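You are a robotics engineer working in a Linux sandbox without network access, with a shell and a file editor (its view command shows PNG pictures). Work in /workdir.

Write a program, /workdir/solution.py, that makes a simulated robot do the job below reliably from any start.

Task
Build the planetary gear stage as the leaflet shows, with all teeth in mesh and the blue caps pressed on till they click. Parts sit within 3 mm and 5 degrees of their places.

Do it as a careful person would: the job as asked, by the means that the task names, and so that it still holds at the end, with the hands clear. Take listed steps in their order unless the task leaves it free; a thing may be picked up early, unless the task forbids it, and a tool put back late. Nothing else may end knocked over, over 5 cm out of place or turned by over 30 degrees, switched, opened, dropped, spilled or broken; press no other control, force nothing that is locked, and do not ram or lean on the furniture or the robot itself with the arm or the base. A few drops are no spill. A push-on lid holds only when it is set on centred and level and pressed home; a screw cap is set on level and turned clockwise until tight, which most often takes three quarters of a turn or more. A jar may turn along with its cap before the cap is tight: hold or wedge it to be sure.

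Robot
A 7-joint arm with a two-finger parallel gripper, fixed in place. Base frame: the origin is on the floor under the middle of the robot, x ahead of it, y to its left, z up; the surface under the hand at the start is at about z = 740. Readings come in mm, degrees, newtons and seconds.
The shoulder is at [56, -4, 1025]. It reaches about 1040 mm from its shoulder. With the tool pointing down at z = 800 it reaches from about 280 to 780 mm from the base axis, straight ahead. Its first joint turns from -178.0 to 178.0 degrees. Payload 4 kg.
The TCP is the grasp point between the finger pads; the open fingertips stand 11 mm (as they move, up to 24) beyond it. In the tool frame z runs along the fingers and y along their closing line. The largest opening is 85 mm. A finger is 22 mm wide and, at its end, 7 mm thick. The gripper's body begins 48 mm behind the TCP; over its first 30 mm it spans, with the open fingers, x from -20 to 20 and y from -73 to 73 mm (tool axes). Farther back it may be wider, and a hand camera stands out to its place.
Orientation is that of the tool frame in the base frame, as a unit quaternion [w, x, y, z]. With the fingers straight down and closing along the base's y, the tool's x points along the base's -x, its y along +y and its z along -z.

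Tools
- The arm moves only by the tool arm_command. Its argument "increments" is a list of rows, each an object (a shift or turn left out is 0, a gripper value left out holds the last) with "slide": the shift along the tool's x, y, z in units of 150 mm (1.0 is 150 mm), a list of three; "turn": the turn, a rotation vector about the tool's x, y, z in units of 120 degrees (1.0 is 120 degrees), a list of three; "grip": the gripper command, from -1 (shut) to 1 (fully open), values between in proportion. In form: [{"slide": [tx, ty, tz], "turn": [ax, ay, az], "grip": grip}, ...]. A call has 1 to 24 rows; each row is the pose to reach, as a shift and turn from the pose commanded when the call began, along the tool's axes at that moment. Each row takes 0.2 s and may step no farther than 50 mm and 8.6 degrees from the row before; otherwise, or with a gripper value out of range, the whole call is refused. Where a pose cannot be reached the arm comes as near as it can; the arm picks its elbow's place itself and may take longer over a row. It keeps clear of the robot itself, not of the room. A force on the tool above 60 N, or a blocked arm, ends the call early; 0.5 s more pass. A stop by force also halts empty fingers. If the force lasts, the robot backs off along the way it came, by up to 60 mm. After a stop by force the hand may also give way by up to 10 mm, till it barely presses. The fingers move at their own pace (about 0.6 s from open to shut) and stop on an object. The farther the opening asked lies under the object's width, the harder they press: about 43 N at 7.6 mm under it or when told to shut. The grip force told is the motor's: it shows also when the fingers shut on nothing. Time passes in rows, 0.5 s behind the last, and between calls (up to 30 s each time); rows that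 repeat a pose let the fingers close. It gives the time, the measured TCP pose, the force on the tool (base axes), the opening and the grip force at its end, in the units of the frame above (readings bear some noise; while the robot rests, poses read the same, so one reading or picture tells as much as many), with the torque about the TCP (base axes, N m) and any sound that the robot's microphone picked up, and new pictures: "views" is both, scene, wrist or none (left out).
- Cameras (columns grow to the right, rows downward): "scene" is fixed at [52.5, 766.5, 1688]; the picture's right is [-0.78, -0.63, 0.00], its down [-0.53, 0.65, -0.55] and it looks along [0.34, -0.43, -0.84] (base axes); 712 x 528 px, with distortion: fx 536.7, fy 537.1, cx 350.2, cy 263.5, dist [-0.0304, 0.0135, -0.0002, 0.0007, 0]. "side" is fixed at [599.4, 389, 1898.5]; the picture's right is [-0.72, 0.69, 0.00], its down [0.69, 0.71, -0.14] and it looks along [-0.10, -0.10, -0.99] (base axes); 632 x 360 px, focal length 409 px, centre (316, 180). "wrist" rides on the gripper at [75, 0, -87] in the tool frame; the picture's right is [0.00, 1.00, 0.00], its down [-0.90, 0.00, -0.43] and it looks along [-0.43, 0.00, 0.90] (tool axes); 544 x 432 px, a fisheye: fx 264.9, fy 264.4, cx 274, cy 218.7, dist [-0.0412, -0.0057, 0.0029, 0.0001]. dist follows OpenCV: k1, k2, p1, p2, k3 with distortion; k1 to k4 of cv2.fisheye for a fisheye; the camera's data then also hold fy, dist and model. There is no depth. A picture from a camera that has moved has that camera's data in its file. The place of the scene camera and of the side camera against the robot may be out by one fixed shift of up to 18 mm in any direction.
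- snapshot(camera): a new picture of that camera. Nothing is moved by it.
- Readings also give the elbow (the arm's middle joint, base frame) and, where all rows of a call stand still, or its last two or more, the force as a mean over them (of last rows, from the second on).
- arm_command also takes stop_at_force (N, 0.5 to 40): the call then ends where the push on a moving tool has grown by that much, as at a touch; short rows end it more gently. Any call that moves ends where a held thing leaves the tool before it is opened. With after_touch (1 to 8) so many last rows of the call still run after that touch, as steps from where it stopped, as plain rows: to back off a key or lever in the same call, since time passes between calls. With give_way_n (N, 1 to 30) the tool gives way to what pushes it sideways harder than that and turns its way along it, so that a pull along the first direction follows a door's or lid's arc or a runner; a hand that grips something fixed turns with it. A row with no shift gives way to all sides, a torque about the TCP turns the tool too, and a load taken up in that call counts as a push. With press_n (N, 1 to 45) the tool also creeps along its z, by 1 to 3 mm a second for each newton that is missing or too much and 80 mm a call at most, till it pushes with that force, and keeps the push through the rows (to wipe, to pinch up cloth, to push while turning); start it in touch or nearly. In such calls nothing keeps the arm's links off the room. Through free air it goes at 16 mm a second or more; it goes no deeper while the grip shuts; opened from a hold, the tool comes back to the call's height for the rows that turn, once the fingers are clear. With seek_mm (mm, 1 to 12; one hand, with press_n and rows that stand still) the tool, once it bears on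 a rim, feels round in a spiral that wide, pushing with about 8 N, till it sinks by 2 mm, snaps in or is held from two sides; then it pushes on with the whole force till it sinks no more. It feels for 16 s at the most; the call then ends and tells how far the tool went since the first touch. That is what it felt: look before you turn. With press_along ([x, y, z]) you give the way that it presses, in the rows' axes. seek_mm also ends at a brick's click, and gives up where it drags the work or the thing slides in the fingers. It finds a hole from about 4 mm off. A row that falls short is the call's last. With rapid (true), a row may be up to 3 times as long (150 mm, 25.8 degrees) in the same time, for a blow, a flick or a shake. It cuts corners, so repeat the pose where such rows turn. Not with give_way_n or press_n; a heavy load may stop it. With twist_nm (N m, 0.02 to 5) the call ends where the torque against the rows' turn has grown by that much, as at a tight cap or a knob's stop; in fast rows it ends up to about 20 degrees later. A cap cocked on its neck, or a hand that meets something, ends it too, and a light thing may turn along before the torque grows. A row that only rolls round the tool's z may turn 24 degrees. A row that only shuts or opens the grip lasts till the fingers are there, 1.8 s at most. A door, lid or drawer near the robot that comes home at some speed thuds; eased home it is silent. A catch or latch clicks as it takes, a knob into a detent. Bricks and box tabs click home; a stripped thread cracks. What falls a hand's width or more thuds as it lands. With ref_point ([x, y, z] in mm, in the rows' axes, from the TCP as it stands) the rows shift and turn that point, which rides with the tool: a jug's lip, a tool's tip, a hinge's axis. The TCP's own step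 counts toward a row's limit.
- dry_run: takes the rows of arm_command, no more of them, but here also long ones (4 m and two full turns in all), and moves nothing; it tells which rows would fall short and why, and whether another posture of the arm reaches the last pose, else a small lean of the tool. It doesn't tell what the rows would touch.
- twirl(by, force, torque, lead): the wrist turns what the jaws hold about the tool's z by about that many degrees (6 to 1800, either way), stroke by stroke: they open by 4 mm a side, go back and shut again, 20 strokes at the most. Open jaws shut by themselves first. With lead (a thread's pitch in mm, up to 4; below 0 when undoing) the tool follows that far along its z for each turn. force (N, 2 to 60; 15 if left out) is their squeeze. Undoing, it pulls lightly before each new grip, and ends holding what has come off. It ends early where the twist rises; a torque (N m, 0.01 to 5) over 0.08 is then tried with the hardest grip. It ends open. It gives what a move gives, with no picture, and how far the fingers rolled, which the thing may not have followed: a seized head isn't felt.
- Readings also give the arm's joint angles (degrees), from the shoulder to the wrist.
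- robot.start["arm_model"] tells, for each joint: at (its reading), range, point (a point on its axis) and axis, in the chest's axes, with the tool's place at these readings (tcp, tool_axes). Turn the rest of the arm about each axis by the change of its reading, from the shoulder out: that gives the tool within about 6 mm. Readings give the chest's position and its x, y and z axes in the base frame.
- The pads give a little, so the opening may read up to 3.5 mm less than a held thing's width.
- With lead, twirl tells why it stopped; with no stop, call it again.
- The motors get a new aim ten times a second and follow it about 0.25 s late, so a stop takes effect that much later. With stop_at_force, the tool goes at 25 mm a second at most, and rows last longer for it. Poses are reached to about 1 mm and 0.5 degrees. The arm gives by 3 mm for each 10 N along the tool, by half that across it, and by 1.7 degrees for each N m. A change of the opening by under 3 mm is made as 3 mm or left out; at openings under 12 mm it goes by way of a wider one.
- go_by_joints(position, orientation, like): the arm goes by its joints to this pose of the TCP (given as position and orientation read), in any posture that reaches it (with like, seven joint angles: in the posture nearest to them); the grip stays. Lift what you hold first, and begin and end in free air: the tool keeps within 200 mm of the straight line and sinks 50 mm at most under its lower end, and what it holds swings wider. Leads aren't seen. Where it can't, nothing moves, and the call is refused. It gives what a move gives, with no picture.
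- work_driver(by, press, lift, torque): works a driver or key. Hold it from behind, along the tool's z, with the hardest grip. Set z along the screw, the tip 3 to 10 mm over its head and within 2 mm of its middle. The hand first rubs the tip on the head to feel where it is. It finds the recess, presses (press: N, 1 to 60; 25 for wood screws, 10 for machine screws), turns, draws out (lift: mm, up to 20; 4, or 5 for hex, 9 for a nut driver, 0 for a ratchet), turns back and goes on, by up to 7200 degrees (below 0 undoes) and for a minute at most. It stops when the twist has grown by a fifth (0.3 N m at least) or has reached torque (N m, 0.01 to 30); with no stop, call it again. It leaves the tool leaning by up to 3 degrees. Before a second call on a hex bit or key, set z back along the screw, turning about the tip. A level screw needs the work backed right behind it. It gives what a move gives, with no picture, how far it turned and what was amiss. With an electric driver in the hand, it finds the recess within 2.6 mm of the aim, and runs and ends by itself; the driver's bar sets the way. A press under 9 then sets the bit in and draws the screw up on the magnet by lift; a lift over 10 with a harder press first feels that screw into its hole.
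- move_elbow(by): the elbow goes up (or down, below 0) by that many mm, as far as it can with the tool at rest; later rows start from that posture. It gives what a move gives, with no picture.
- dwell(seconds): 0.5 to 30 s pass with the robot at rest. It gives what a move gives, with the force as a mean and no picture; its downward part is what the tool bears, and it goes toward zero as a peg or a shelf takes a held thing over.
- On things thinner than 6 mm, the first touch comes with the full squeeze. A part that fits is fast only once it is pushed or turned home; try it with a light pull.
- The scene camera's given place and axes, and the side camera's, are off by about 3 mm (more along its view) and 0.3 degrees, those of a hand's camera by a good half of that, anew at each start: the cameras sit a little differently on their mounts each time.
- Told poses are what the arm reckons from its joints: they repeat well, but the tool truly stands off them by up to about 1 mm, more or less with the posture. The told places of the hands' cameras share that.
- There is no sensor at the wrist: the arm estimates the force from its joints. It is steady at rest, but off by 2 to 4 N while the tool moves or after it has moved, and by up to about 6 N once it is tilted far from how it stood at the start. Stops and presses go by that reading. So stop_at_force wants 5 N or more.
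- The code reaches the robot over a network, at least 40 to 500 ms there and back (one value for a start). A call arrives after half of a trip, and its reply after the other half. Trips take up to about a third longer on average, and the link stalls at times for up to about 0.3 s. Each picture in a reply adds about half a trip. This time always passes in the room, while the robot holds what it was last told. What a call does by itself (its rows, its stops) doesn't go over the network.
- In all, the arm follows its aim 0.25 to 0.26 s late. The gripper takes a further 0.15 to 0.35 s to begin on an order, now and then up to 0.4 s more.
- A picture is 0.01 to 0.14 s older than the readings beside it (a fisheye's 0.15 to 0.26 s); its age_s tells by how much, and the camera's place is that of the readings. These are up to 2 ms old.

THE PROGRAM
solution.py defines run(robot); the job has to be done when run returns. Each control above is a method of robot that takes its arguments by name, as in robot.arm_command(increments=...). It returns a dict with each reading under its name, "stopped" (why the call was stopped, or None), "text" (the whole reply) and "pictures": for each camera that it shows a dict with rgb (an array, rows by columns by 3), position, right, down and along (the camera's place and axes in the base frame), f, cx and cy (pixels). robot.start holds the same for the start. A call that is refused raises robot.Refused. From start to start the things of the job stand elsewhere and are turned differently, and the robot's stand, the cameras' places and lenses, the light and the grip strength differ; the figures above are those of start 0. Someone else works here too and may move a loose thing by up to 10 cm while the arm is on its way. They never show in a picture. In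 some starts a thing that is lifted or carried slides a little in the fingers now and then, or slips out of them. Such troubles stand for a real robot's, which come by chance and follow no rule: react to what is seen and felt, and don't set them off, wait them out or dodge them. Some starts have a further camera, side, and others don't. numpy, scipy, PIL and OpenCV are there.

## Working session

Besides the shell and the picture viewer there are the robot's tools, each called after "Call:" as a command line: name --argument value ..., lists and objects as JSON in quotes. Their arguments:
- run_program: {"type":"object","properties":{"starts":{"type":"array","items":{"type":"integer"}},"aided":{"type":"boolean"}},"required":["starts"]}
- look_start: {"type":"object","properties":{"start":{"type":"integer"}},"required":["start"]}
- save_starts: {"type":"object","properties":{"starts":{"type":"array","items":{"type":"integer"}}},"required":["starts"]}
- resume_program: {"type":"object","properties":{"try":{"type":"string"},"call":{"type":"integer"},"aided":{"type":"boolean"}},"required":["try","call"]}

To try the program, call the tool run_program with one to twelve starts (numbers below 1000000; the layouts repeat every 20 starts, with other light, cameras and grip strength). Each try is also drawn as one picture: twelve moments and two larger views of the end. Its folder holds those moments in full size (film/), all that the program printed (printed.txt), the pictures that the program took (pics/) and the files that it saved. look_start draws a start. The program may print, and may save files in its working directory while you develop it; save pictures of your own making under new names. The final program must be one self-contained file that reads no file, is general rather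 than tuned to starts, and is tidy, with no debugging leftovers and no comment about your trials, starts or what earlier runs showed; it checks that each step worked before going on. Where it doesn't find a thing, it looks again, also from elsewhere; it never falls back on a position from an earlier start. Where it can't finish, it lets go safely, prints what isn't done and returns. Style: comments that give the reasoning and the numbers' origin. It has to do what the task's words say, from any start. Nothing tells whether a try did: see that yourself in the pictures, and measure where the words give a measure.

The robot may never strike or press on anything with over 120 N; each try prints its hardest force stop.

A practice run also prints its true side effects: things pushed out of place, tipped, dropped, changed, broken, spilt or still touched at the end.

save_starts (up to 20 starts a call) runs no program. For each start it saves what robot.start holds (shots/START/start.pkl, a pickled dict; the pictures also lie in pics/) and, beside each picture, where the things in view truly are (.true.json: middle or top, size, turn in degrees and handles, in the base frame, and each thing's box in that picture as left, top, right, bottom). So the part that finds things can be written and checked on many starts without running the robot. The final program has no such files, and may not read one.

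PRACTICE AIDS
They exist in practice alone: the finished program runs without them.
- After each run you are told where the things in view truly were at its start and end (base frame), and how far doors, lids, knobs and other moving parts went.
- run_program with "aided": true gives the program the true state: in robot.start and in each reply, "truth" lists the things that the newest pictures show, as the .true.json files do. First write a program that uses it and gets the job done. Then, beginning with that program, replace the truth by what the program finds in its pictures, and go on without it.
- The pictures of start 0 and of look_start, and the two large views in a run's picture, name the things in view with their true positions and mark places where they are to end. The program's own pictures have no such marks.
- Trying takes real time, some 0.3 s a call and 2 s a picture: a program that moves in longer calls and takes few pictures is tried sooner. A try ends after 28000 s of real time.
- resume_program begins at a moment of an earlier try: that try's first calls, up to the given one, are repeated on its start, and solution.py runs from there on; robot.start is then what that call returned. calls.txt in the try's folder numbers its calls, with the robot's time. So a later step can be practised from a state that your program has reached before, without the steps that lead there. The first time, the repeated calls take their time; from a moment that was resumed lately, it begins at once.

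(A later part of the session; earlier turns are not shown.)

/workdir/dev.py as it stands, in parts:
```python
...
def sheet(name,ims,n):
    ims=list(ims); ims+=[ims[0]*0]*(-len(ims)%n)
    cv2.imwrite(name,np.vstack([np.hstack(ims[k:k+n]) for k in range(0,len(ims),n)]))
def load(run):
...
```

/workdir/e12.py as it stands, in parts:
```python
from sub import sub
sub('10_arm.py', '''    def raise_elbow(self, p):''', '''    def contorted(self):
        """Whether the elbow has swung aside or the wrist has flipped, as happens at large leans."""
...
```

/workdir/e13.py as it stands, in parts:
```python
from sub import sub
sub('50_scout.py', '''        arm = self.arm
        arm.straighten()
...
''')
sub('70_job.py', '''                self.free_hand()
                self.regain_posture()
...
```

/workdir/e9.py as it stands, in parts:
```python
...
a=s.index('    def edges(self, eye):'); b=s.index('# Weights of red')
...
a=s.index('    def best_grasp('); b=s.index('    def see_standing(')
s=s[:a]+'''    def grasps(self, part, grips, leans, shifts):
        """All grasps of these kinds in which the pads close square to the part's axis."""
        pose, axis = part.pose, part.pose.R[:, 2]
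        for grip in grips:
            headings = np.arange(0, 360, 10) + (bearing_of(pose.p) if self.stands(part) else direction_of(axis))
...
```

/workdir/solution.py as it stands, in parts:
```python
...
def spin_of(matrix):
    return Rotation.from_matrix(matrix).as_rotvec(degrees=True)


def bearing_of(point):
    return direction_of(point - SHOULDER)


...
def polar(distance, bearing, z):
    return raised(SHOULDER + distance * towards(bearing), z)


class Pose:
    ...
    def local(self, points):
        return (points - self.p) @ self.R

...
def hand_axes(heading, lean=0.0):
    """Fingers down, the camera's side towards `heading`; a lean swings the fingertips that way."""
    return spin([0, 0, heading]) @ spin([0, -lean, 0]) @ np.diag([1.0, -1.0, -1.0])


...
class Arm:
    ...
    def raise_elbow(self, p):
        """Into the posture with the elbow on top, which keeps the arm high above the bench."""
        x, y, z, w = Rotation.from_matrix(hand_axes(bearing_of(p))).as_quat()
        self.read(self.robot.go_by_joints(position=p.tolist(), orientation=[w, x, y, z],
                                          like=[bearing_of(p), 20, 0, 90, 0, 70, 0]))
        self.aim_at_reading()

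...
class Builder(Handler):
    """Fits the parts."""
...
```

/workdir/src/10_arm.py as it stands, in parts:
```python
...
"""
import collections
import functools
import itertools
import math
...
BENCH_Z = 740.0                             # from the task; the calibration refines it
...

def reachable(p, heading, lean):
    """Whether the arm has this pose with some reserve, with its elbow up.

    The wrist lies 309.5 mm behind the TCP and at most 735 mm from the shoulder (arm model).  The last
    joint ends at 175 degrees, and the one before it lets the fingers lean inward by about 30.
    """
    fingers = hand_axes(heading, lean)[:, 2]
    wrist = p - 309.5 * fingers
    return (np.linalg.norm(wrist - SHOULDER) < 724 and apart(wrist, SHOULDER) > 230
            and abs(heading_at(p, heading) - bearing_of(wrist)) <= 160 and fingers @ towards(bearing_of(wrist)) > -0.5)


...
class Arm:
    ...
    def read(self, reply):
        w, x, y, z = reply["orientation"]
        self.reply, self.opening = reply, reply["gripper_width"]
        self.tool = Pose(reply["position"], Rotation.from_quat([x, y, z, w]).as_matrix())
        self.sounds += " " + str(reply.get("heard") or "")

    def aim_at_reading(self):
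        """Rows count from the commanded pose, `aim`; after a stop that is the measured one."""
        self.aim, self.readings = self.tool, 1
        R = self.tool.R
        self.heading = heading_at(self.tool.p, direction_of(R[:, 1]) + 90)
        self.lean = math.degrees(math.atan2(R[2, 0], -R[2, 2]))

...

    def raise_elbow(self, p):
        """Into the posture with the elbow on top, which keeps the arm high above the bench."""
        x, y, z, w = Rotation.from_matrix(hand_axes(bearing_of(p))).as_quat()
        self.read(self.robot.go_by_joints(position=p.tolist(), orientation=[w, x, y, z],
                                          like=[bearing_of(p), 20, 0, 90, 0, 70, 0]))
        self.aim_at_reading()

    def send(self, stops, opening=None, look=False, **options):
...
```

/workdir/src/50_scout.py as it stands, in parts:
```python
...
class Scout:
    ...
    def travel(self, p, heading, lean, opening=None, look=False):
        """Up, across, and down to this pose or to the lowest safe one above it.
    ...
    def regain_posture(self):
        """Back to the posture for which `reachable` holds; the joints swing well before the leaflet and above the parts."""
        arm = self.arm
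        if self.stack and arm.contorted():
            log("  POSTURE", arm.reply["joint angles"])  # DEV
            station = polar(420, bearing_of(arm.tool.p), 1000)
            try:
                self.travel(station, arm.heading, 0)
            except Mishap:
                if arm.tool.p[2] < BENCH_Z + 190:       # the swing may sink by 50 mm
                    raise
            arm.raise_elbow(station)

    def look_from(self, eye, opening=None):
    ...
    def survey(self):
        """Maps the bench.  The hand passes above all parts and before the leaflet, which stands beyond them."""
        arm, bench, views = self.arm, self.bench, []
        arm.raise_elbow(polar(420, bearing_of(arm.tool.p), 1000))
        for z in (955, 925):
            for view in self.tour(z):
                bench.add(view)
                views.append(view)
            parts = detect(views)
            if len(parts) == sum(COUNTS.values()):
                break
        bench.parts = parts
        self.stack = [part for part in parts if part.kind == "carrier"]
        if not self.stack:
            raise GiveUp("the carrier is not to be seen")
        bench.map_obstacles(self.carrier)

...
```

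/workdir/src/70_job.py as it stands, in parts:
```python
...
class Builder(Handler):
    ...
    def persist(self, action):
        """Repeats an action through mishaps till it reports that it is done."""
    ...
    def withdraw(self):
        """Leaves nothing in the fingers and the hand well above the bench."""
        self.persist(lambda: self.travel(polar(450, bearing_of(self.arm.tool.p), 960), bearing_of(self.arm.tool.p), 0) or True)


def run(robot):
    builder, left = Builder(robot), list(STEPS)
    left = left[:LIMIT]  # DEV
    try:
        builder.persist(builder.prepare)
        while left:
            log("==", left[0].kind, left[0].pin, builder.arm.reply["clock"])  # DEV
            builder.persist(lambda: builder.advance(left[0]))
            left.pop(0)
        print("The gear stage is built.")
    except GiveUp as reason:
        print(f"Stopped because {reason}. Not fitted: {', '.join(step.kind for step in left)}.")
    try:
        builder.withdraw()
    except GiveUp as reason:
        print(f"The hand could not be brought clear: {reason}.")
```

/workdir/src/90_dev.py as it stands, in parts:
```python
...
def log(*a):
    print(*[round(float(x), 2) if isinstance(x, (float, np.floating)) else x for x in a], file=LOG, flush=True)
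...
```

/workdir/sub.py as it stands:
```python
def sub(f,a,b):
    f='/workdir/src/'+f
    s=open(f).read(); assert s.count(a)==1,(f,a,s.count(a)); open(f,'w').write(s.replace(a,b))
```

Call:
run_program --starts '[41,43,46,51,58,59]'

```text
start 41: the program ran to its end; ended at 1217 s after 416 calls; force stops 0; side effects: none; picture: runs/032_start41/film.png
truly, at the start (base frame, mm): planet carrier middle [510.0, 369.0, 773.0], turned -45.0 degrees; sealed bearing middle [526.0, 94.0, 745.0], turned 92.0 degrees; sealed bearing middle [668.0, 382.0, 745.0], turned -143.0 degrees; sun gear middle [428.0, 185.0, 778.0], turned -23.0 degrees; bronze planet bush middle [640.0, 343.0, 755.0], turned -36.0 degrees; planet gear middle [216.0, 503.0, 752.0], turned 95.0 degrees; bronze planet bush middle [640.0, -1.0, 755.0], turned 35.0 degrees; planet gear middle [289.0, 690.0, 752.0], turned 155.0 degrees; bronze planet bush middle [606.0, 231.0, 755.0], turned 99.0 degrees; planet gear middle [141.0, 543.0, 752.0], turned -113.0 degrees; bronze planet bush middle [507.0, 200.0, 755.0], turned -179.0 degrees; planet gear middle [257.0, 345.0, 752.0], turned -170.0 degrees; ring gear middle [377.0, 547.0, 748.0], turned 14.0 degrees; carrier plate middle [364.0, 286.0, 749.0], turned 132.0 degrees; coupling hub middle [859.0, -4.0, 754.0], turned 158.0 degrees; red coupling star middle [855.0, 150.0, 746.0], turned -70.0 degrees
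truly, at the end (base frame, mm): planet carrier middle [511.0, 369.0, 773.0], turned -45.0 degrees; sealed bearing middle [511.0, 370.0, 807.0], turned 79.0 degrees; sealed bearing middle [511.0, 370.0, 759.0], turned -171.0 degrees; sun gear middle [511.0, 369.0, 792.0], turned -52.0 degrees; bronze planet bush middle [536.0, 394.0, 775.0], turned -77.0 degrees; planet gear middle [486.0, 394.0, 778.0], turned 162.0 degrees; bronze planet bush middle [535.0, 345.0, 775.0], turned -1.0 degrees; planet gear middle [486.0, 345.0, 778.0], turned -17.0 degrees; bronze planet bush middle [486.0, 394.0, 775.0], turned -151.0 degrees; planet gear middle [535.0, 345.0, 778.0], turned 118.0 degrees; bronze planet bush middle [486.0, 345.0, 775.0], turned 42.0 degrees; planet gear middle [536.0, 394.0, 778.0], turned -175.0 degrees; ring gear middle [511.0, 370.0, 774.0], turned -35.0 degrees; carrier plate middle [511.0, 369.0, 800.0], turned 45.0 degrees; coupling hub middle [511.0, 370.0, 827.0], turned 164.0 degrees; red coupling star middle [511.0, 370.0, 837.0], turned -17.0 degrees
  the part slipped
  the part slipped
The gear stage is built.

start 43: the program ran to its end; ended at 938 s after 336 calls; force stops 0; side effects: none; picture: runs/032_start43/film.png
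truly, at the start (base frame, mm): planet carrier middle [437.0, 329.0, 773.0], turned -49.0 degrees; sealed bearing middle [662.0, 324.0, 745.0], turned -104.0 degrees; sealed bearing middle [289.0, 478.0, 745.0], turned 157.0 degrees; sun gear middle [662.0, 237.0, 778.0], turned 57.0 degrees; bronze planet bush middle [497.0, 187.0, 755.0], turned -63.0 degrees; planet gear middle [49.0, 601.0, 752.0], turned 117.0 degrees; bronze planet bush middle [663.0, -8.0, 755.0], turned 94.0 degrees; planet gear middle [272.0, 286.0, 752.0], turned -66.0 degrees; bronze planet bush middle [834.0, 274.0, 755.0], turned 51.0 degrees; planet gear middle [410.0, 507.0, 752.0], turned -81.0 degrees; bronze planet bush middle [312.0, 212.0, 755.0], turned 0.0 degrees; planet gear middle [144.0, 742.0, 752.0], turned 180.0 degrees; ring gear middle [183.0, 554.0, 748.0], turned -36.0 degrees; carrier plate middle [212.0, 367.0, 749.0], turned 37.0 degrees; coupling hub middle [550.0, 389.0, 754.0], turned -31.0 degrees; red coupling star middle [745.0, -67.0, 746.0], turned -129.0 degrees
truly, at the end (base frame, mm): planet carrier middle [437.0, 329.0, 773.0], turned -49.0 degrees; sealed bearing middle [437.0, 329.0, 807.0], turned -50.0 degrees; sealed bearing middle [437.0, 329.0, 759.0], turned 179.0 degrees; sun gear middle [437.0, 329.0, 792.0], turned 121.0 degrees; bronze planet bush middle [463.0, 352.0, 775.0], turned -44.0 degrees; planet gear middle [411.0, 306.0, 778.0], turned -86.0 degrees; bronze planet bush middle [460.0, 303.0, 775.0], turned 47.0 degrees; planet gear middle [463.0, 352.0, 778.0], turned -86.0 degrees; bronze planet bush middle [411.0, 306.0, 775.0], turned -128.0 degrees; planet gear middle [415.0, 355.0, 778.0], turned 4.0 degrees; bronze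 planet bush middle [414.0, 355.0, 775.0], turned 89.0 degrees; planet gear middle [460.0, 303.0, 778.0], turned 49.0 degrees; ring gear middle [438.0, 329.0, 774.0], turned -38.0 degrees; carrier plate middle [437.0, 329.0, 800.0], turned 41.0 degrees; coupling hub middle [437.0, 329.0, 827.0], turned 43.0 degrees; red coupling star middle [438.0, 330.0, 837.0], turned -77.0 degrees
The gear stage is built.

start 46: the program ran to its end; ended at 6 s after 16 calls; force stops 0; side effects: none; picture: runs/032_start46/film.png
truly, at the start (base frame, mm): planet carrier middle [350.0, 504.0, 773.0], turned 49.0 degrees; sealed bearing middle [544.0, 186.0, 745.0], turned -90.0 degrees; sealed bearing middle [441.0, 597.0, 745.0], turned 8.0 degrees; sun gear middle [614.0, 436.0, 778.0], turned 136.0 degrees; bronze planet bush middle [409.0, 204.0, 755.0], turned 105.0 degrees; planet gear middle [197.0, 418.0, 752.0], turned 82.0 degrees; bronze planet bush middle [327.0, 372.0, 755.0], turned 132.0 degrees; planet gear middle [69.0, 778.0, 752.0], turned -51.0 degrees; bronze planet bush middle [714.0, 427.0, 755.0], turned 108.0 degrees; planet gear middle [-102.0, 757.0, 752.0], turned 25.0 degrees; bronze planet bush middle [251.0, 353.0, 755.0], turned -111.0 degrees; planet gear middle [35.0, 697.0, 752.0], turned -107.0 degrees; ring gear middle [227.0, 711.0, 748.0], turned -22.0 degrees; carrier plate middle [114.0, 591.0, 749.0], turned 61.0 degrees; coupling hub middle [317.0, 294.0, 754.0], turned -42.0 degrees; red coupling star middle [452.0, 314.0, 746.0], turned -53.0 degrees
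truly, at the end (base frame, mm): planet carrier middle [350.0, 504.0, 773.0], turned 49.0 degrees; sealed bearing middle [544.0, 186.0, 745.0], turned -90.0 degrees; sealed bearing middle [441.0, 597.0, 745.0], turned 8.0 degrees; sun gear middle [614.0, 436.0, 778.0], turned 136.0 degrees; bronze planet bush middle [409.0, 204.0, 755.0], turned 105.0 degrees; planet gear middle [197.0, 418.0, 752.0], turned 82.0 degrees; bronze planet bush middle [327.0, 372.0, 755.0], turned 132.0 degrees; planet gear middle [69.0, 778.0, 752.0], turned -51.0 degrees; bronze planet bush middle [714.0, 427.0, 755.0], turned 108.0 degrees; planet gear middle [-102.0, 757.0, 752.0], turned 25.0 degrees; bronze planet bush middle [251.0, 353.0, 755.0], turned -111.0 degrees; planet gear middle [35.0, 697.0, 752.0], turned -107.0 degrees; ring gear middle [227.0, 711.0, 748.0], turned -22.0 degrees; carrier plate middle [114.0, 591.0, 749.0], turned 61.0 degrees; coupling hub middle [317.0, 294.0, 754.0], turned -42.0 degrees; red coupling star middle [452.0, 314.0, 746.0], turned -53.0 degrees
  it found no way there; nothing moved
  it found no way there; nothing moved
  it found no way there; nothing moved
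  it found no way there; nothing moved
  it found no way there; nothing moved
  it found no way there; nothing moved
  it found no way there; nothing moved
  it found no way there; nothing moved
  it found no way there; nothing moved
  it found no way there; nothing moved
  it found no way there; nothing moved
  it found no way there; nothing moved
  it found no way there; nothing moved
  it found no way there; nothing moved
Stopped because too many attempts. Not fitted: bearing, sun, bush, bush, bush, bush, planet, planet, planet, planet, ring, plate, cap, cap, cap, cap, bearing, hub, star.
  the arm did not get there

start 51: the program ran to its end; ended at 898 s after 343 calls; force stops 0; side effects: none; picture: runs/032_start51/film.png
truly, at the start (base frame, mm): planet carrier middle [488.0, 307.0, 773.0], turned 147.0 degrees; sealed bearing middle [433.0, 178.0, 745.0], turned -8.0 degrees; sealed bearing middle [609.0, 378.0, 745.0], turned 67.0 degrees; sun gear middle [527.0, 109.0, 778.0], turned -5.0 degrees; bronze planet bush middle [595.0, 191.0, 755.0], turned -49.0 degrees; planet gear middle [251.0, 493.0, 752.0], turned 114.0 degrees; bronze planet bush middle [840.0, 64.0, 755.0], turned -14.0 degrees; planet gear middle [333.0, 429.0, 752.0], turned -15.0 degrees; bronze planet bush middle [381.0, 234.0, 755.0], turned 43.0 degrees; planet gear middle [319.0, 597.0, 752.0], turned 174.0 degrees; bronze planet bush middle [749.0, 81.0, 755.0], turned -82.0 degrees; planet gear middle [218.0, 707.0, 752.0], turned -172.0 degrees; ring gear middle [414.0, 518.0, 748.0], turned -44.0 degrees; carrier plate middle [269.0, 334.0, 749.0], turned -151.0 degrees; coupling hub middle [564.0, 473.0, 754.0], turned -134.0 degrees; red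 coupling star middle [727.0, 180.0, 746.0], turned 24.0 degrees
truly, at the end (base frame, mm): planet carrier middle [488.0, 307.0, 773.0], turned 147.0 degrees; sealed bearing middle [489.0, 307.0, 759.0], turned -22.0 degrees; sealed bearing middle [489.0, 307.0, 807.0], turned 44.0 degrees; sun gear middle [489.0, 307.0, 792.0], turned -7.0 degrees; bronze planet bush middle [508.0, 336.0, 775.0], turned -13.0 degrees; planet gear middle [508.0, 336.0, 778.0], turned 104.0 degrees; bronze planet bush middle [469.0, 278.0, 775.0], turned -139.0 degrees; planet gear middle [518.0, 288.0, 778.0], turned -97.0 degrees; bronze planet bush middle [518.0, 288.0, 775.0], turned -26.0 degrees; planet gear middle [460.0, 326.0, 778.0], turned -98.0 degrees; bronze planet bush middle [459.0, 326.0, 775.0], turned 55.0 degrees; planet gear middle [470.0, 278.0, 778.0], turned -8.0 degrees; ring gear middle [489.0, 307.0, 774.0], turned -81.0 degrees; carrier plate middle [489.0, 307.0, 800.0], turned 147.0 degrees; coupling hub middle [489.0, 307.0, 827.0], turned -165.0 degrees; red coupling star middle [489.0, 307.0, 837.0], turned 15.0 degrees
The gear stage is built.

start 58: the program ran to its end; ended at 993 s after 351 calls; force stops 0; side effects: none; picture: runs/032_start58/film.png
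truly, at the start (base frame, mm): planet carrier middle [610.0, 115.0, 773.0], turned -92.0 degrees; sealed bearing middle [531.0, -11.0, 745.0], turned -85.0 degrees; sealed bearing middle [452.0, 39.0, 745.0], turned 120.0 degrees; sun gear middle [750.0, -146.0, 778.0], turned -96.0 degrees; bronze planet bush middle [505.0, -63.0, 755.0], turned -71.0 degrees; planet gear middle [495.0, 579.0, 752.0], turned -72.0 degrees; bronze planet bush middle [605.0, -236.0, 755.0], turned -133.0 degrees; planet gear middle [456.0, 275.0, 752.0], turned 29.0 degrees; bronze planet bush middle [432.0, 139.0, 755.0], turned -59.0 degrees; planet gear middle [492.0, 147.0, 752.0], turned 94.0 degrees; bronze planet bush middle [752.0, -87.0, 755.0], turned -15.0 degrees; planet gear middle [688.0, 480.0, 752.0], turned -109.0 degrees; ring gear middle [640.0, 303.0, 748.0], turned 128.0 degrees; carrier plate middle [453.0, 390.0, 749.0], turned 9.0 degrees; coupling hub middle [739.0, 31.0, 754.0], turned 106.0 degrees; red coupling star middle [656.0, -176.0, 746.0], turned 36.0 degrees
truly, at the end (base frame, mm): planet carrier middle [610.0, 115.0, 773.0], turned -92.0 degrees; sealed bearing middle [610.0, 115.0, 759.0], turned -51.0 degrees; sealed bearing middle [610.0, 115.0, 807.0], turned 158.0 degrees; sun gear middle [610.0, 115.0, 792.0], turned -36.0 degrees; bronze planet bush middle [611.0, 150.0, 775.0], turned 23.0 degrees; planet gear middle [610.0, 80.0, 778.0], turned 139.0 degrees; bronze planet bush middle [610.0, 80.0, 775.0], turned 161.0 degrees; planet gear middle [611.0, 150.0, 778.0], turned 70.0 degrees; bronze planet bush middle [645.0, 114.0, 775.0], turned -80.0 degrees; planet gear middle [645.0, 115.0, 778.0], turned 70.0 degrees; bronze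 planet bush middle [575.0, 116.0, 775.0], turned 155.0 degrees; planet gear middle [576.0, 116.0, 778.0], turned 4.0 degrees; ring gear middle [611.0, 115.0, 774.0], turned 156.0 degrees; carrier plate middle [611.0, 115.0, 800.0], turned -2.0 degrees; coupling hub middle [610.0, 115.0, 827.0], turned 149.0 degrees; red coupling star middle [611.0, 115.0, 837.0], turned 87.0 degrees
  the bush is not where it was
The gear stage is built.

start 59: the program ran to its end; ended at 1098 s after 399 calls; force stops 0; side effects: none; picture: runs/032_start59/film.png
truly, at the start (base frame, mm): planet carrier middle [506.0, 360.0, 773.0], turned 148.0 degrees; sealed bearing middle [607.0, 6.0, 745.0], turned -131.0 degrees; sealed bearing middle [436.0, 216.0, 745.0], turned -12.0 degrees; sun gear middle [550.0, 164.0, 778.0], turned 139.0 degrees; bronze planet bush middle [509.0, 124.0, 755.0], turned -105.0 degrees; planet gear middle [82.0, 606.0, 752.0], turned 72.0 degrees; bronze planet bush middle [825.0, 3.0, 755.0], turned -50.0 degrees; planet gear middle [197.0, 573.0, 752.0], turned 30.0 degrees; bronze planet bush middle [629.0, 170.0, 755.0], turned -141.0 degrees; planet gear middle [354.0, 400.0, 752.0], turned -60.0 degrees; bronze planet bush middle [766.0, 310.0, 755.0], turned 113.0 degrees; planet gear middle [399.0, 738.0, 752.0], turned 13.0 degrees; ring gear middle [420.0, 552.0, 748.0], turned -41.0 degrees; carrier plate middle [272.0, 343.0, 749.0], turned 149.0 degrees; coupling hub middle [726.0, 58.0, 754.0], turned 170.0 degrees; red coupling star middle [875.0, 47.0, 746.0], turned 102.0 degrees
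truly, at the end (base frame, mm): planet carrier middle [507.0, 361.0, 773.0], turned 148.0 degrees; sealed bearing middle [507.0, 361.0, 807.0], turned -120.0 degrees; sealed bearing middle [507.0, 361.0, 759.0], turned -30.0 degrees; sun gear middle [507.0, 361.0, 792.0], turned 130.0 degrees; bronze planet bush middle [525.0, 390.0, 775.0], turned -62.0 degrees; planet gear middle [488.0, 331.0, 778.0], turned -110.0 degrees; bronze planet bush middle [488.0, 331.0, 775.0], turned -171.0 degrees; planet gear middle [526.0, 390.0, 778.0], turned 1.0 degrees; bronze planet bush middle [536.0, 342.0, 775.0], turned 170.0 degrees; planet gear middle [536.0, 342.0, 778.0], turned -156.0 degrees; bronze planet bush middle [477.0, 379.0, 775.0], turned -127.0 degrees; planet gear middle [478.0, 380.0, 778.0], turned 116.0 degrees; ring gear middle [507.0, 360.0, 774.0], turned -78.0 degrees; carrier plate middle [507.0, 361.0, 800.0], turned 148.0 degrees; coupling hub middle [507.0, 361.0, 827.0], turned 164.0 degrees; red coupling star middle [508.0, 362.0, 837.0], turned 164.0 degrees
  the bush is not where it was
  the part slipped
  the part slipped
The gear stage is built.
```

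```bash
cd /workdir; cat > summ.sh <<'EOF'
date; for d in runs/$1_*; do echo $d grip $(grep -m1 "in hand" $d/log.txt | awk '{print $NF}') caps-snapped $(grep -c "pressed.*snap" $d/log.txt) $(grep -m1 detect $d/log.txt | tr ' ' '\n' | tail -2 | tr '\n' ' '); grep -E "FORCED|FIND|MISHAP [^f]|SET DOWN.*False|PRESS CAP|sunk [^0]|tilt [1-9]+[0-9]* room" $d/log.txt | cut -c1-150; done
EOF
bash summ.sh 032
```

```text
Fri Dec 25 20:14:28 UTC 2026
runs/032_start41 grip 22.5 caps-snapped 4 carrier:0.79 ring:0.76
  MISHAP the part slipped stopped in row 6: the held thing left the tool; the commanded pose is now the measured one 565.7
  FIND ring [383.35 536.84 748.  ] 32.61 -> [384.43 536.41 747.36] 0 0.87 
  MISHAP the part slipped stopped in row 12: the held thing left the tool; the commanded pose is now the measured one 747.4
  FIND cap [529.01 168.9  747.  ] 15.59 -> [528.34 169.98 746.62] 180 0.92 
  grasp cap range 498 tilt 180 room 12.5 turn -29 lean 60 shift 0 (18, 1.5)
  SET DOWN cap [490.87 161.83 764.77] turn -88 lean -30 False
  FIND cap [485.87 173.72 747.  ] 15.59 -> [485.75 174.64 748.89] 90 0.72 
  grasp cap range 460 tilt 90 room 14.0 turn 90 lean -35 shift 0 (18, 3.5)
runs/032_start43 grip 23.0 caps-snapped 4 cap:0.87 ring:0.87
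runs/032_start46 grip caps-snapped 0
  MISHAP it found no way there; nothing moved None 0.0
  MISHAP it found no way there; nothing moved None 0.0
  MISHAP it found no way there; nothing moved None 0.0
  MISHAP it found no way there; nothing moved None 0.0
  MISHAP it found no way there; nothing moved None 0.0
  MISHAP it found no way there; nothing moved None 0.0
  MISHAP it found no way there; nothing moved None 0.0
  MISHAP it found no way there; nothing moved None 0.0
  MISHAP it found no way there; nothing moved None 0.0
  MISHAP it found no way there; nothing moved None 0.0
  MISHAP it found no way there; nothing moved None 0.0
  MISHAP it found no way there; nothing moved None 0.0
  MISHAP it found no way there; nothing moved None 0.0
  MISHAP it found no way there; nothing moved None 0.0
  MISHAP the arm did not get there None 2.8
runs/032_start51 grip 37.2 caps-snapped 4 bush:0.77 ring:0.59
runs/032_start58 grip 20.6 caps-snapped 4 planet:0.79 bush:0.78
  MISHAP the bush is not where it was None 282.7
  FIND bush [731.9  -40.75 755.25] 16.51 -> [730.94 -39.34 755.57] 0 0.95 
runs/032_start59 grip 43.7 caps-snapped 4 cap:0.79 ring:0.78
  MISHAP the bush is not where it was None 326.7
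  FIND bush [ 700.66 -125.31  755.25] 16.51 -> [ 700.54 -128.65  755.04] 0 0.96 
  MISHAP the part slipped stopped in row 10: the held thing left the tool; the commanded pose is now the measured one 369.4
  FIND bush [660.92 -11.3  755.25] 16.29 -> [660.5  -12.7  755.26] 0 0.95 
  MISHAP the part slipped stopped in row 8: the held thing left the tool; the commanded pose is now the measured one 929.8
  FIND hub [635.67 136.1  754.5 ] 22.86 -> [635.37 137.29 754.45] 0 0.86 
```

Call:
save_starts --starts '[46,66,86,106,126,40,60,80,57,77,97,23,63,83,44,64]'

```text
shots/46: start.pkl, pics/000_scene.true.json, pics/000_wrist.true.json, pics/000_side.true.json
shots/66: start.pkl, pics/000_scene.true.json, pics/000_wrist.true.json, pics/000_side.true.json
shots/86: start.pkl, pics/000_scene.true.json, pics/000_wrist.true.json, pics/000_side.true.json
shots/106: start.pkl, pics/000_scene.true.json, pics/000_wrist.true.json, pics/000_side.true.json
shots/126: start.pkl, pics/000_scene.true.json, pics/000_wrist.true.json, pics/000_side.true.json
shots/40: start.pkl, pics/000_scene.true.json, pics/000_wrist.true.json, pics/000_side.true.json
shots/60: start.pkl, pics/000_scene.true.json, pics/000_wrist.true.json, pics/000_side.true.json
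shots/80: start.pkl, pics/000_scene.true.json, pics/000_wrist.true.json, pics/000_side.true.json
shots/57: start.pkl, pics/000_scene.true.json, pics/000_wrist.true.json, pics/000_side.true.json
shots/77: start.pkl, pics/000_scene.true.json, pics/000_wrist.true.json, pics/000_side.true.json
shots/97: start.pkl, pics/000_scene.true.json, pics/000_wrist.true.json, pics/000_side.true.json
shots/23: start.pkl, pics/000_scene.true.json, pics/000_wrist.true.json, pics/000_side.true.json
shots/63: start.pkl, pics/000_scene.true.json, pics/000_wrist.true.json, pics/000_side.true.json
shots/83: start.pkl, pics/000_scene.true.json, pics/000_wrist.true.json, pics/000_side.true.json
shots/44: start.pkl, pics/000_scene.true.json, pics/000_wrist.true.json, pics/000_side.true.json
shots/64: start.pkl, pics/000_scene.true.json, pics/000_wrist.true.json, pics/000_side.true.json
```

```bash
cd /workdir; python - <<'EOF'
import pickle,glob
for n in [46, 66, 86, 106, 126, 40, 60, 80, 57, 77, 97, 23, 63, 83, 44, 64]:
    s=pickle.load(open(f'shots/{n}/start.pkl','rb')); print(n, s['joint angles'], s['position'], s['elbow'], s['chest position'])
EOF
```

```text
46 [97.1, 9.4, 0.1, 89.9, 0.0, 80.7, 83.0] [12.2, 376.4, 1079.8] [57.0, 69.1, 1440.0] [-0.1, 0.1, 1024.8]
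66 [-2.9, 17.4, -36.1, 90.5, 10.6, 75.3, 145.3] [429.7, 165.8, 1040.0] [181.9, -13.0, 1427.0] [-0.1, -0.0, 1024.6]
86 [18.3, 26.5, -21.7, 70.9, 9.5, 84.3, 141.2] [477.8, 254.2, 1062.6] [238.2, 52.9, 1401.8] [-0.0, 0.1, 1024.7]
106 [95.7, 9.6, -0.5, 92.2, 0.1, 78.2, 83.8] [18.7, 375.7, 1066.1] [58.0, 70.0, 1440.0] [-0.1, -0.1, 1025.0]
126 [-31.1, 27.1, -61.4, 83.2, 23.7, 83.6, 149.8] [482.3, 58.5, 1059.9] [215.0, -103.9, 1402.1] [-0.1, -0.3, 1024.7]
40 [38.0, 16.5, -6.0, 93.5, 2.0, 70.0, 135.6] [364.8, 280.4, 1011.7] [157.1, 69.1, 1428.0] [-0.0, -0.1, 1024.8]
60 [-6.7, 22.1, -46.5, 81.9, 16.0, 82.7, 140.2] [448.6, 179.2, 1069.1] [212.0, -25.0, 1416.1] [0.1, 0.0, 1024.7]
80 [31.7, 19.2, -9.1, 76.3, 3.1, 84.7, 139.4] [413.4, 276.5, 1084.3] [180.0, 68.0, 1421.9] [-0.1, 0.1, 1024.9]
57 [61.5, 21.3, 0.7, 79.0, -0.3, 79.7, 119.2] [282.5, 404.7, 1051.1] [138.2, 132.1, 1417.1] [-0.1, -0.1, 1024.8]
77 [-30.2, 24.8, -68.2, 83.6, 22.8, 86.9, 142.6] [448.6, 101.2, 1085.2] [203.0, -94.0, 1409.0] [-0.0, 0.0, 1024.8]
97 [-1.9, 12.7, 23.8, 85.8, -5.1, 82.5, -154.2] [438.4, -138.8, 1083.9] [155.0, -8.9, 1435.0] [0.1, -0.1, 1024.8]
23 [28.1, 32.6, -12.6, 69.6, 6.9, 78.6, 139.9] [492.7, 304.2, 1008.8] [261.0, 100.9, 1379.8] [-0.1, 0.1, 1024.9]
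63 [64.3, 16.9, -0.7, 83.4, 0.2, 79.7, 114.9] [242.5, 390.9, 1062.1] [118.2, 106.9, 1428.1] [0.1, -0.0, 1024.8]
83 [18.2, 29.7, 42.2, 83.6, -20.2, 74.4, -154.4] [539.4, -65.5, 992.2] [264.0, 59.9, 1388.0] [-0.0, -0.1, 1025.0]
44 [58.7, 17.1, -1.6, 88.2, 0.4, 74.7, 119.7] [273.3, 370.0, 1034.5] [128.9, 103.0, 1426.9] [-0.1, -0.0, 1024.7]
64 [81.9, 20.1, -2.0, 84.5, 0.8, 75.4, 95.9] [111.5, 445.9, 1032.0] [86.0, 141.9, 1420.2] [-0.1, -0.0, 1024.9]
```

View /workdir/runs/032_start46/film.png

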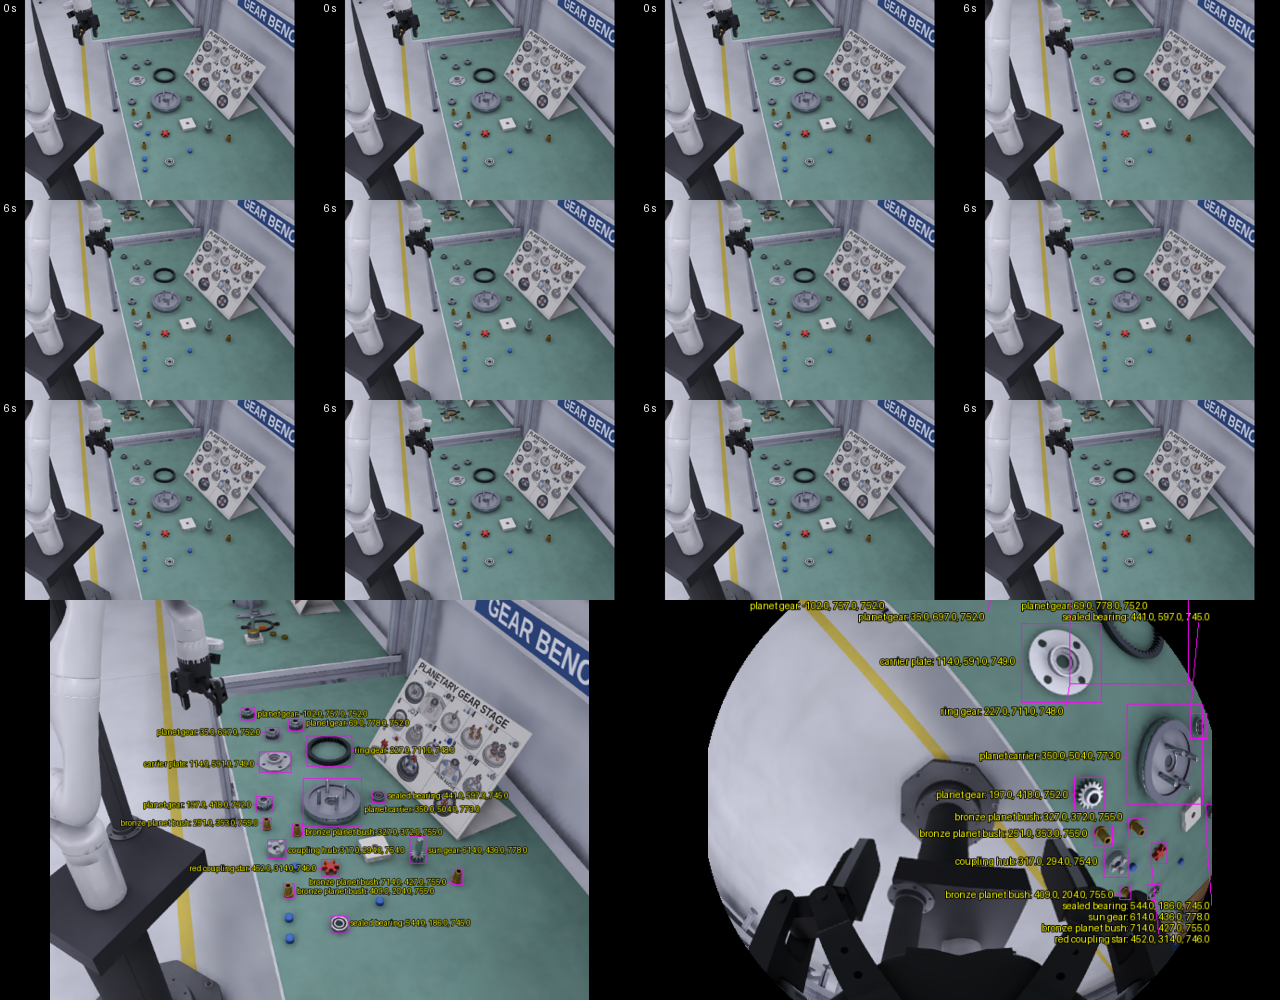

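```bash
cd /workdir; tail -6 runs/032_start46/log.txt; cat runs/032_start46/calls.txt | tail -4
```

```text
  MISHAP it found no way there; nothing moved None 0.0
  joints [97.1, 9.4, 0.1, 89.9, 0.0, 80.7, 83.0]
    call  [  6.29 -49.81  91.4 ] [ 0.9 -2.3 -0.4]  
  MISHAP the arm did not get there None 2.8
  joints [98.6, 13.0, 2.0, 90.5, -0.5, 76.7, 59.4]
cpu 0.21
1 2.8 s arm_command
2 5.9 s arm_command
```

```bash
cd /workdir; cat > probes/way.py <<'EOF'

def real_run(robot):
    b = Builder(robot); arm = b.arm
    def dry(tag, stops):
        rows = [{"slide": (arm.aim.local(p) / 150).tolist(), "turn": (spin_of(arm.aim.R.T @ hand_axes(h, l)) / 120).tolist()} for p, h, l in stops]
        print(tag, robot.dry_run(increments=rows)["text"][:330].replace("\n", " | "))
    b0 = bearing_of(arm.tool.p)
    dry("turn", [(arm.aim.p, b0, 0)])
    dry("down", [(polar(420, b0, 1000), arm.heading, 0)])
    dry("both", [(polar(420, b0, 1000), b0, 0)])
    dry("both", [(polar(420, b0 - 30, 1000), b0 - 30, 0)])
    for bearing in (b0, 90, 80, 70, 45):
        try:
            arm.raise_elbow(polar(420, bearing, 1000)); print("ok", bearing, arm.reply["joint angles"]); break
        except robot.Refused as e:
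            print(bearing, e)
    for r, z in ((430, 955), (620, 955), (430, 880), (700, 800)):
        dry(f"sweep {r} {z}", [(polar(r, a, z), a, 0) for a in range(60, 125, 5)])
EOF
cat src/*.py probes/way.py > solution.py
```

```text
(no output)
```

Call:
run_program --starts '[46,106]' --aided true

```text
start 46: the program ran to its end; ended at 6 s after 10 calls; force stops 0; side effects: none; picture: runs/034_start46/film.png
truly, at the start (base frame, mm): planet carrier middle [350.0, 504.0, 773.0], turned 49.0 degrees; sealed bearing middle [544.0, 186.0, 745.0], turned -90.0 degrees; sealed bearing middle [441.0, 597.0, 745.0], turned 8.0 degrees; sun gear middle [614.0, 436.0, 778.0], turned 136.0 degrees; bronze planet bush middle [409.0, 204.0, 755.0], turned 105.0 degrees; planet gear middle [197.0, 418.0, 752.0], turned 82.0 degrees; bronze planet bush middle [327.0, 372.0, 755.0], turned 132.0 degrees; planet gear middle [69.0, 778.0, 752.0], turned -51.0 degrees; bronze planet bush middle [714.0, 427.0, 755.0], turned 108.0 degrees; planet gear middle [-102.0, 757.0, 752.0], turned 25.0 degrees; bronze planet bush middle [251.0, 353.0, 755.0], turned -111.0 degrees; planet gear middle [35.0, 697.0, 752.0], turned -107.0 degrees; ring gear middle [227.0, 711.0, 748.0], turned -22.0 degrees; carrier plate middle [114.0, 591.0, 749.0], turned 61.0 degrees; coupling hub middle [317.0, 294.0, 754.0], turned -42.0 degrees; red coupling star middle [452.0, 314.0, 746.0], turned -53.0 degrees
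truly, at the end (base frame, mm): planet carrier middle [350.0, 504.0, 773.0], turned 49.0 degrees; sealed bearing middle [544.0, 186.0, 745.0], turned -90.0 degrees; sealed bearing middle [441.0, 597.0, 745.0], turned 8.0 degrees; sun gear middle [614.0, 436.0, 778.0], turned 136.0 degrees; bronze planet bush middle [409.0, 204.0, 755.0], turned 105.0 degrees; planet gear middle [197.0, 418.0, 752.0], turned 82.0 degrees; bronze planet bush middle [327.0, 372.0, 755.0], turned 132.0 degrees; planet gear middle [69.0, 778.0, 752.0], turned -51.0 degrees; bronze planet bush middle [714.0, 427.0, 755.0], turned 108.0 degrees; planet gear middle [-102.0, 757.0, 752.0], turned 25.0 degrees; bronze planet bush middle [251.0, 353.0, 755.0], turned -111.0 degrees; planet gear middle [35.0, 697.0, 752.0], turned -107.0 degrees; ring gear middle [227.0, 711.0, 748.0], turned -22.0 degrees; carrier plate middle [114.0, 591.0, 749.0], turned 61.0 degrees; coupling hub middle [317.0, 294.0, 754.0], turned -42.0 degrees; red coupling star middle [452.0, 314.0, 746.0], turned -53.0 degrees
turn every row is in reach
down every row is in reach
both every row is in reach
both every row is in reach
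97.23739759644155 it found no way there; nothing moved
ok 90 [89.1, 17.7, -0.7, 93.9, 0.1, 68.4, 0.3]
sweep 430 955 every row is in reach
sweep 620 955 every row is in reach
sweep 430 880 every row is in reach
sweep 700 800 every row is in reach

start 106: the program ran to its end; ended at 9 s after 9 calls; force stops 0; side effects: none; picture: runs/034_start106/film.png
truly, at the start (base frame, mm): planet carrier middle [350.0, 504.0, 773.0], turned 49.0 degrees; sealed bearing middle [544.0, 186.0, 745.0], turned -90.0 degrees; sealed bearing middle [441.0, 597.0, 745.0], turned 8.0 degrees; sun gear middle [614.0, 436.0, 778.0], turned 136.0 degrees; bronze planet bush middle [409.0, 204.0, 755.0], turned 105.0 degrees; planet gear middle [197.0, 418.0, 752.0], turned 82.0 degrees; bronze planet bush middle [327.0, 372.0, 755.0], turned 132.0 degrees; planet gear middle [69.0, 778.0, 752.0], turned -51.0 degrees; bronze planet bush middle [714.0, 427.0, 755.0], turned 108.0 degrees; planet gear middle [-102.0, 757.0, 752.0], turned 25.0 degrees; bronze planet bush middle [251.0, 353.0, 755.0], turned -111.0 degrees; planet gear middle [35.0, 697.0, 752.0], turned -107.0 degrees; ring gear middle [227.0, 711.0, 748.0], turned -22.0 degrees; carrier plate middle [114.0, 591.0, 749.0], turned 61.0 degrees; coupling hub middle [317.0, 294.0, 754.0], turned -42.0 degrees; red coupling star middle [452.0, 314.0, 746.0], turned -53.0 degrees
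truly, at the end (base frame, mm): planet carrier middle [350.0, 504.0, 773.0], turned 49.0 degrees; sealed bearing middle [544.0, 186.0, 745.0], turned -90.0 degrees; sealed bearing middle [441.0, 597.0, 745.0], turned 8.0 degrees; sun gear middle [614.0, 436.0, 778.0], turned 136.0 degrees; bronze planet bush middle [409.0, 204.0, 755.0], turned 105.0 degrees; planet gear middle [197.0, 418.0, 752.0], turned 82.0 degrees; bronze planet bush middle [327.0, 372.0, 755.0], turned 132.0 degrees; planet gear middle [69.0, 778.0, 752.0], turned -51.0 degrees; bronze planet bush middle [714.0, 427.0, 755.0], turned 108.0 degrees; planet gear middle [-102.0, 757.0, 752.0], turned 25.0 degrees; bronze planet bush middle [251.0, 353.0, 755.0], turned -111.0 degrees; planet gear middle [35.0, 697.0, 752.0], turned -107.0 degrees; ring gear middle [227.0, 711.0, 748.0], turned -22.0 degrees; carrier plate middle [114.0, 591.0, 749.0], turned 61.0 degrees; coupling hub middle [317.0, 294.0, 754.0], turned -42.0 degrees; red coupling star middle [452.0, 314.0, 746.0], turned -53.0 degrees
turn every row is in reach
down every row is in reach
both every row is in reach
both every row is in reach
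ok 96.27323007533549 [95.1, 17.8, -1.4, 93.9, 0.5, 68.4, -0.2]
sweep 430 955 every row is in reach
sweep 620 955 every row is in reach
sweep 430 880 every row is in reach
sweep 700 800 every row is in reach
```

```bash
cd /workdir; cat > e14.py <<'EOF'
from sub import sub
sub('10_arm.py', '''    def raise_elbow(self, p):
        """Into the posture with the elbow on top, which keeps the arm high above the bench."""
        x, y, z, w = Rotation.from_matrix(hand_axes(bearing_of(p))).as_quat()
        self.read(self.robot.go_by_joints(position=p.tolist(), orientation=[w, x, y, z],
                                          like=[bearing_of(p), 20, 0, 90, 0, 70, 0]))
        self.aim_at_reading()
''', '''    def raise_elbow(self):
        """Into the posture with the elbow on top, at the nearest parking place to which the joints have a way."""
        for bearing in bearing_of(self.tool.p) + np.array([0, -8, 8, -20, 20]):
            x, y, z, w = Rotation.from_matrix(hand_axes(bearing)).as_quat()
            with contextlib.suppress(self.robot.Refused):
                self.read(self.robot.go_by_joints(position=parking_place(bearing).tolist(), orientation=[w, x, y, z],
                                                  like=[bearing, 20, 0, 90, 0, 70, 0]))
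                return self.aim_at_reading()
''')
sub('10_arm.py', 'import collections\n', 'import collections\nimport contextlib\n')
sub('10_arm.py', '''def reachable(p, heading, lean):''', '''def parking_place(bearing):
    """High above the parts and well before the leaflet."""
    return polar(420, bearing, BENCH_Z + 260)


def reachable(p, heading, lean):''')
sub('50_scout.py', '''        """Back to the posture for which `reachable` holds; the joints swing well before the leaflet and above the parts."""
''', '''        """Back to the posture for which `reachable` holds."""
''')
sub('50_scout.py', '''            station = polar(420, bearing_of(arm.tool.p), 1000)
            try:
                self.travel(station, arm.heading, 0)
            except Mishap:
                if arm.tool.p[2] < BENCH_Z + 190:       # the swing may sink by 50 mm
                    raise
            arm.raise_elbow(station)
''', '''            with contextlib.suppress(Mishap):
                self.travel(parking_place(bearing_of(arm.tool.p)), arm.heading, 0)
            if arm.tool.p[2] > BENCH_Z + 190:       # a move by joints may sink by 50 mm
                arm.raise_elbow()
''')
sub('50_scout.py', "arm.raise_elbow(polar(420, bearing_of(arm.tool.p), 1000))", "arm.raise_elbow()")
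sub('70_job.py', '''        self.persist(lambda: self.travel(polar(450, bearing_of(self.arm.tool.p), 960), bearing_of(self.arm.tool.p), 0) or True)
''', '''        bearing = bearing_of(self.arm.tool.p)
        self.travel(parking_place(bearing), bearing, 0)
        return True
''')
sub('70_job.py', "        builder.withdraw()\n", "        builder.persist(builder.withdraw)\n")
EOF
python e14.py; cat src/*.py > solution.py; python -c "import ast;ast.parse(open('solution.py').read())"
cat > p.py <<'EOF'
from dev import *
V=load('032_start51')
v=[v for v in V if v.tag=='pick' and v.parts[0].kind=='ring'][0]
import glob
fs=sorted(glob.glob('runs/032_start51/pics/*wrist.png'))[:9]
sheet('v/a.png',[cv2.resize(cv2.imread(f),(408,324)) for f in fs],3)
EOF
export OMP_NUM_THREADS=1 OPENBLAS_NUM_THREADS=1; python p.py; head -3 runs/032_start51/log.txt; grep -h "^detect" runs/03*/log.txt | awk '{print $2, $(NF-2), $(NF-1), $NF, NF-2}'
```

```text
  joints [9.9, 14.6, 34.6, 92.8, -8.6, 75.2, -154.0]
detect 10 bearing:0.96 star:0.96 plate:0.95 bush:0.94 bearing:0.93 hub:0.92 planet:0.88 planet:0.88 bush:0.88 bush:0.88 sun:0.85 cap:0.83 planet:0.83 carrier:0.82 planet:0.81 cap:0.80 cap:0.80 cap:0.77 bush:0.77 ring:0.59
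  carrier [1.3  0.15 0.  ] 0.8
11 cap:0.79 cap:0.77 planet:0.75 20
8 bush:0.87 bush:0.87 ring:0.80 20
9 bush:0.85 cap:0.84 ring:0.82 20
9 sun:0.78 cap:0.78 cap:0.78 20
10 bush:0.82 carrier:0.79 ring:0.76 20
10 hub:0.89 cap:0.87 ring:0.87 20
10 cap:0.77 bush:0.77 ring:0.59 20
8 cap:0.80 planet:0.79 bush:0.78 20
9 planet:0.80 cap:0.79 ring:0.78 20
```

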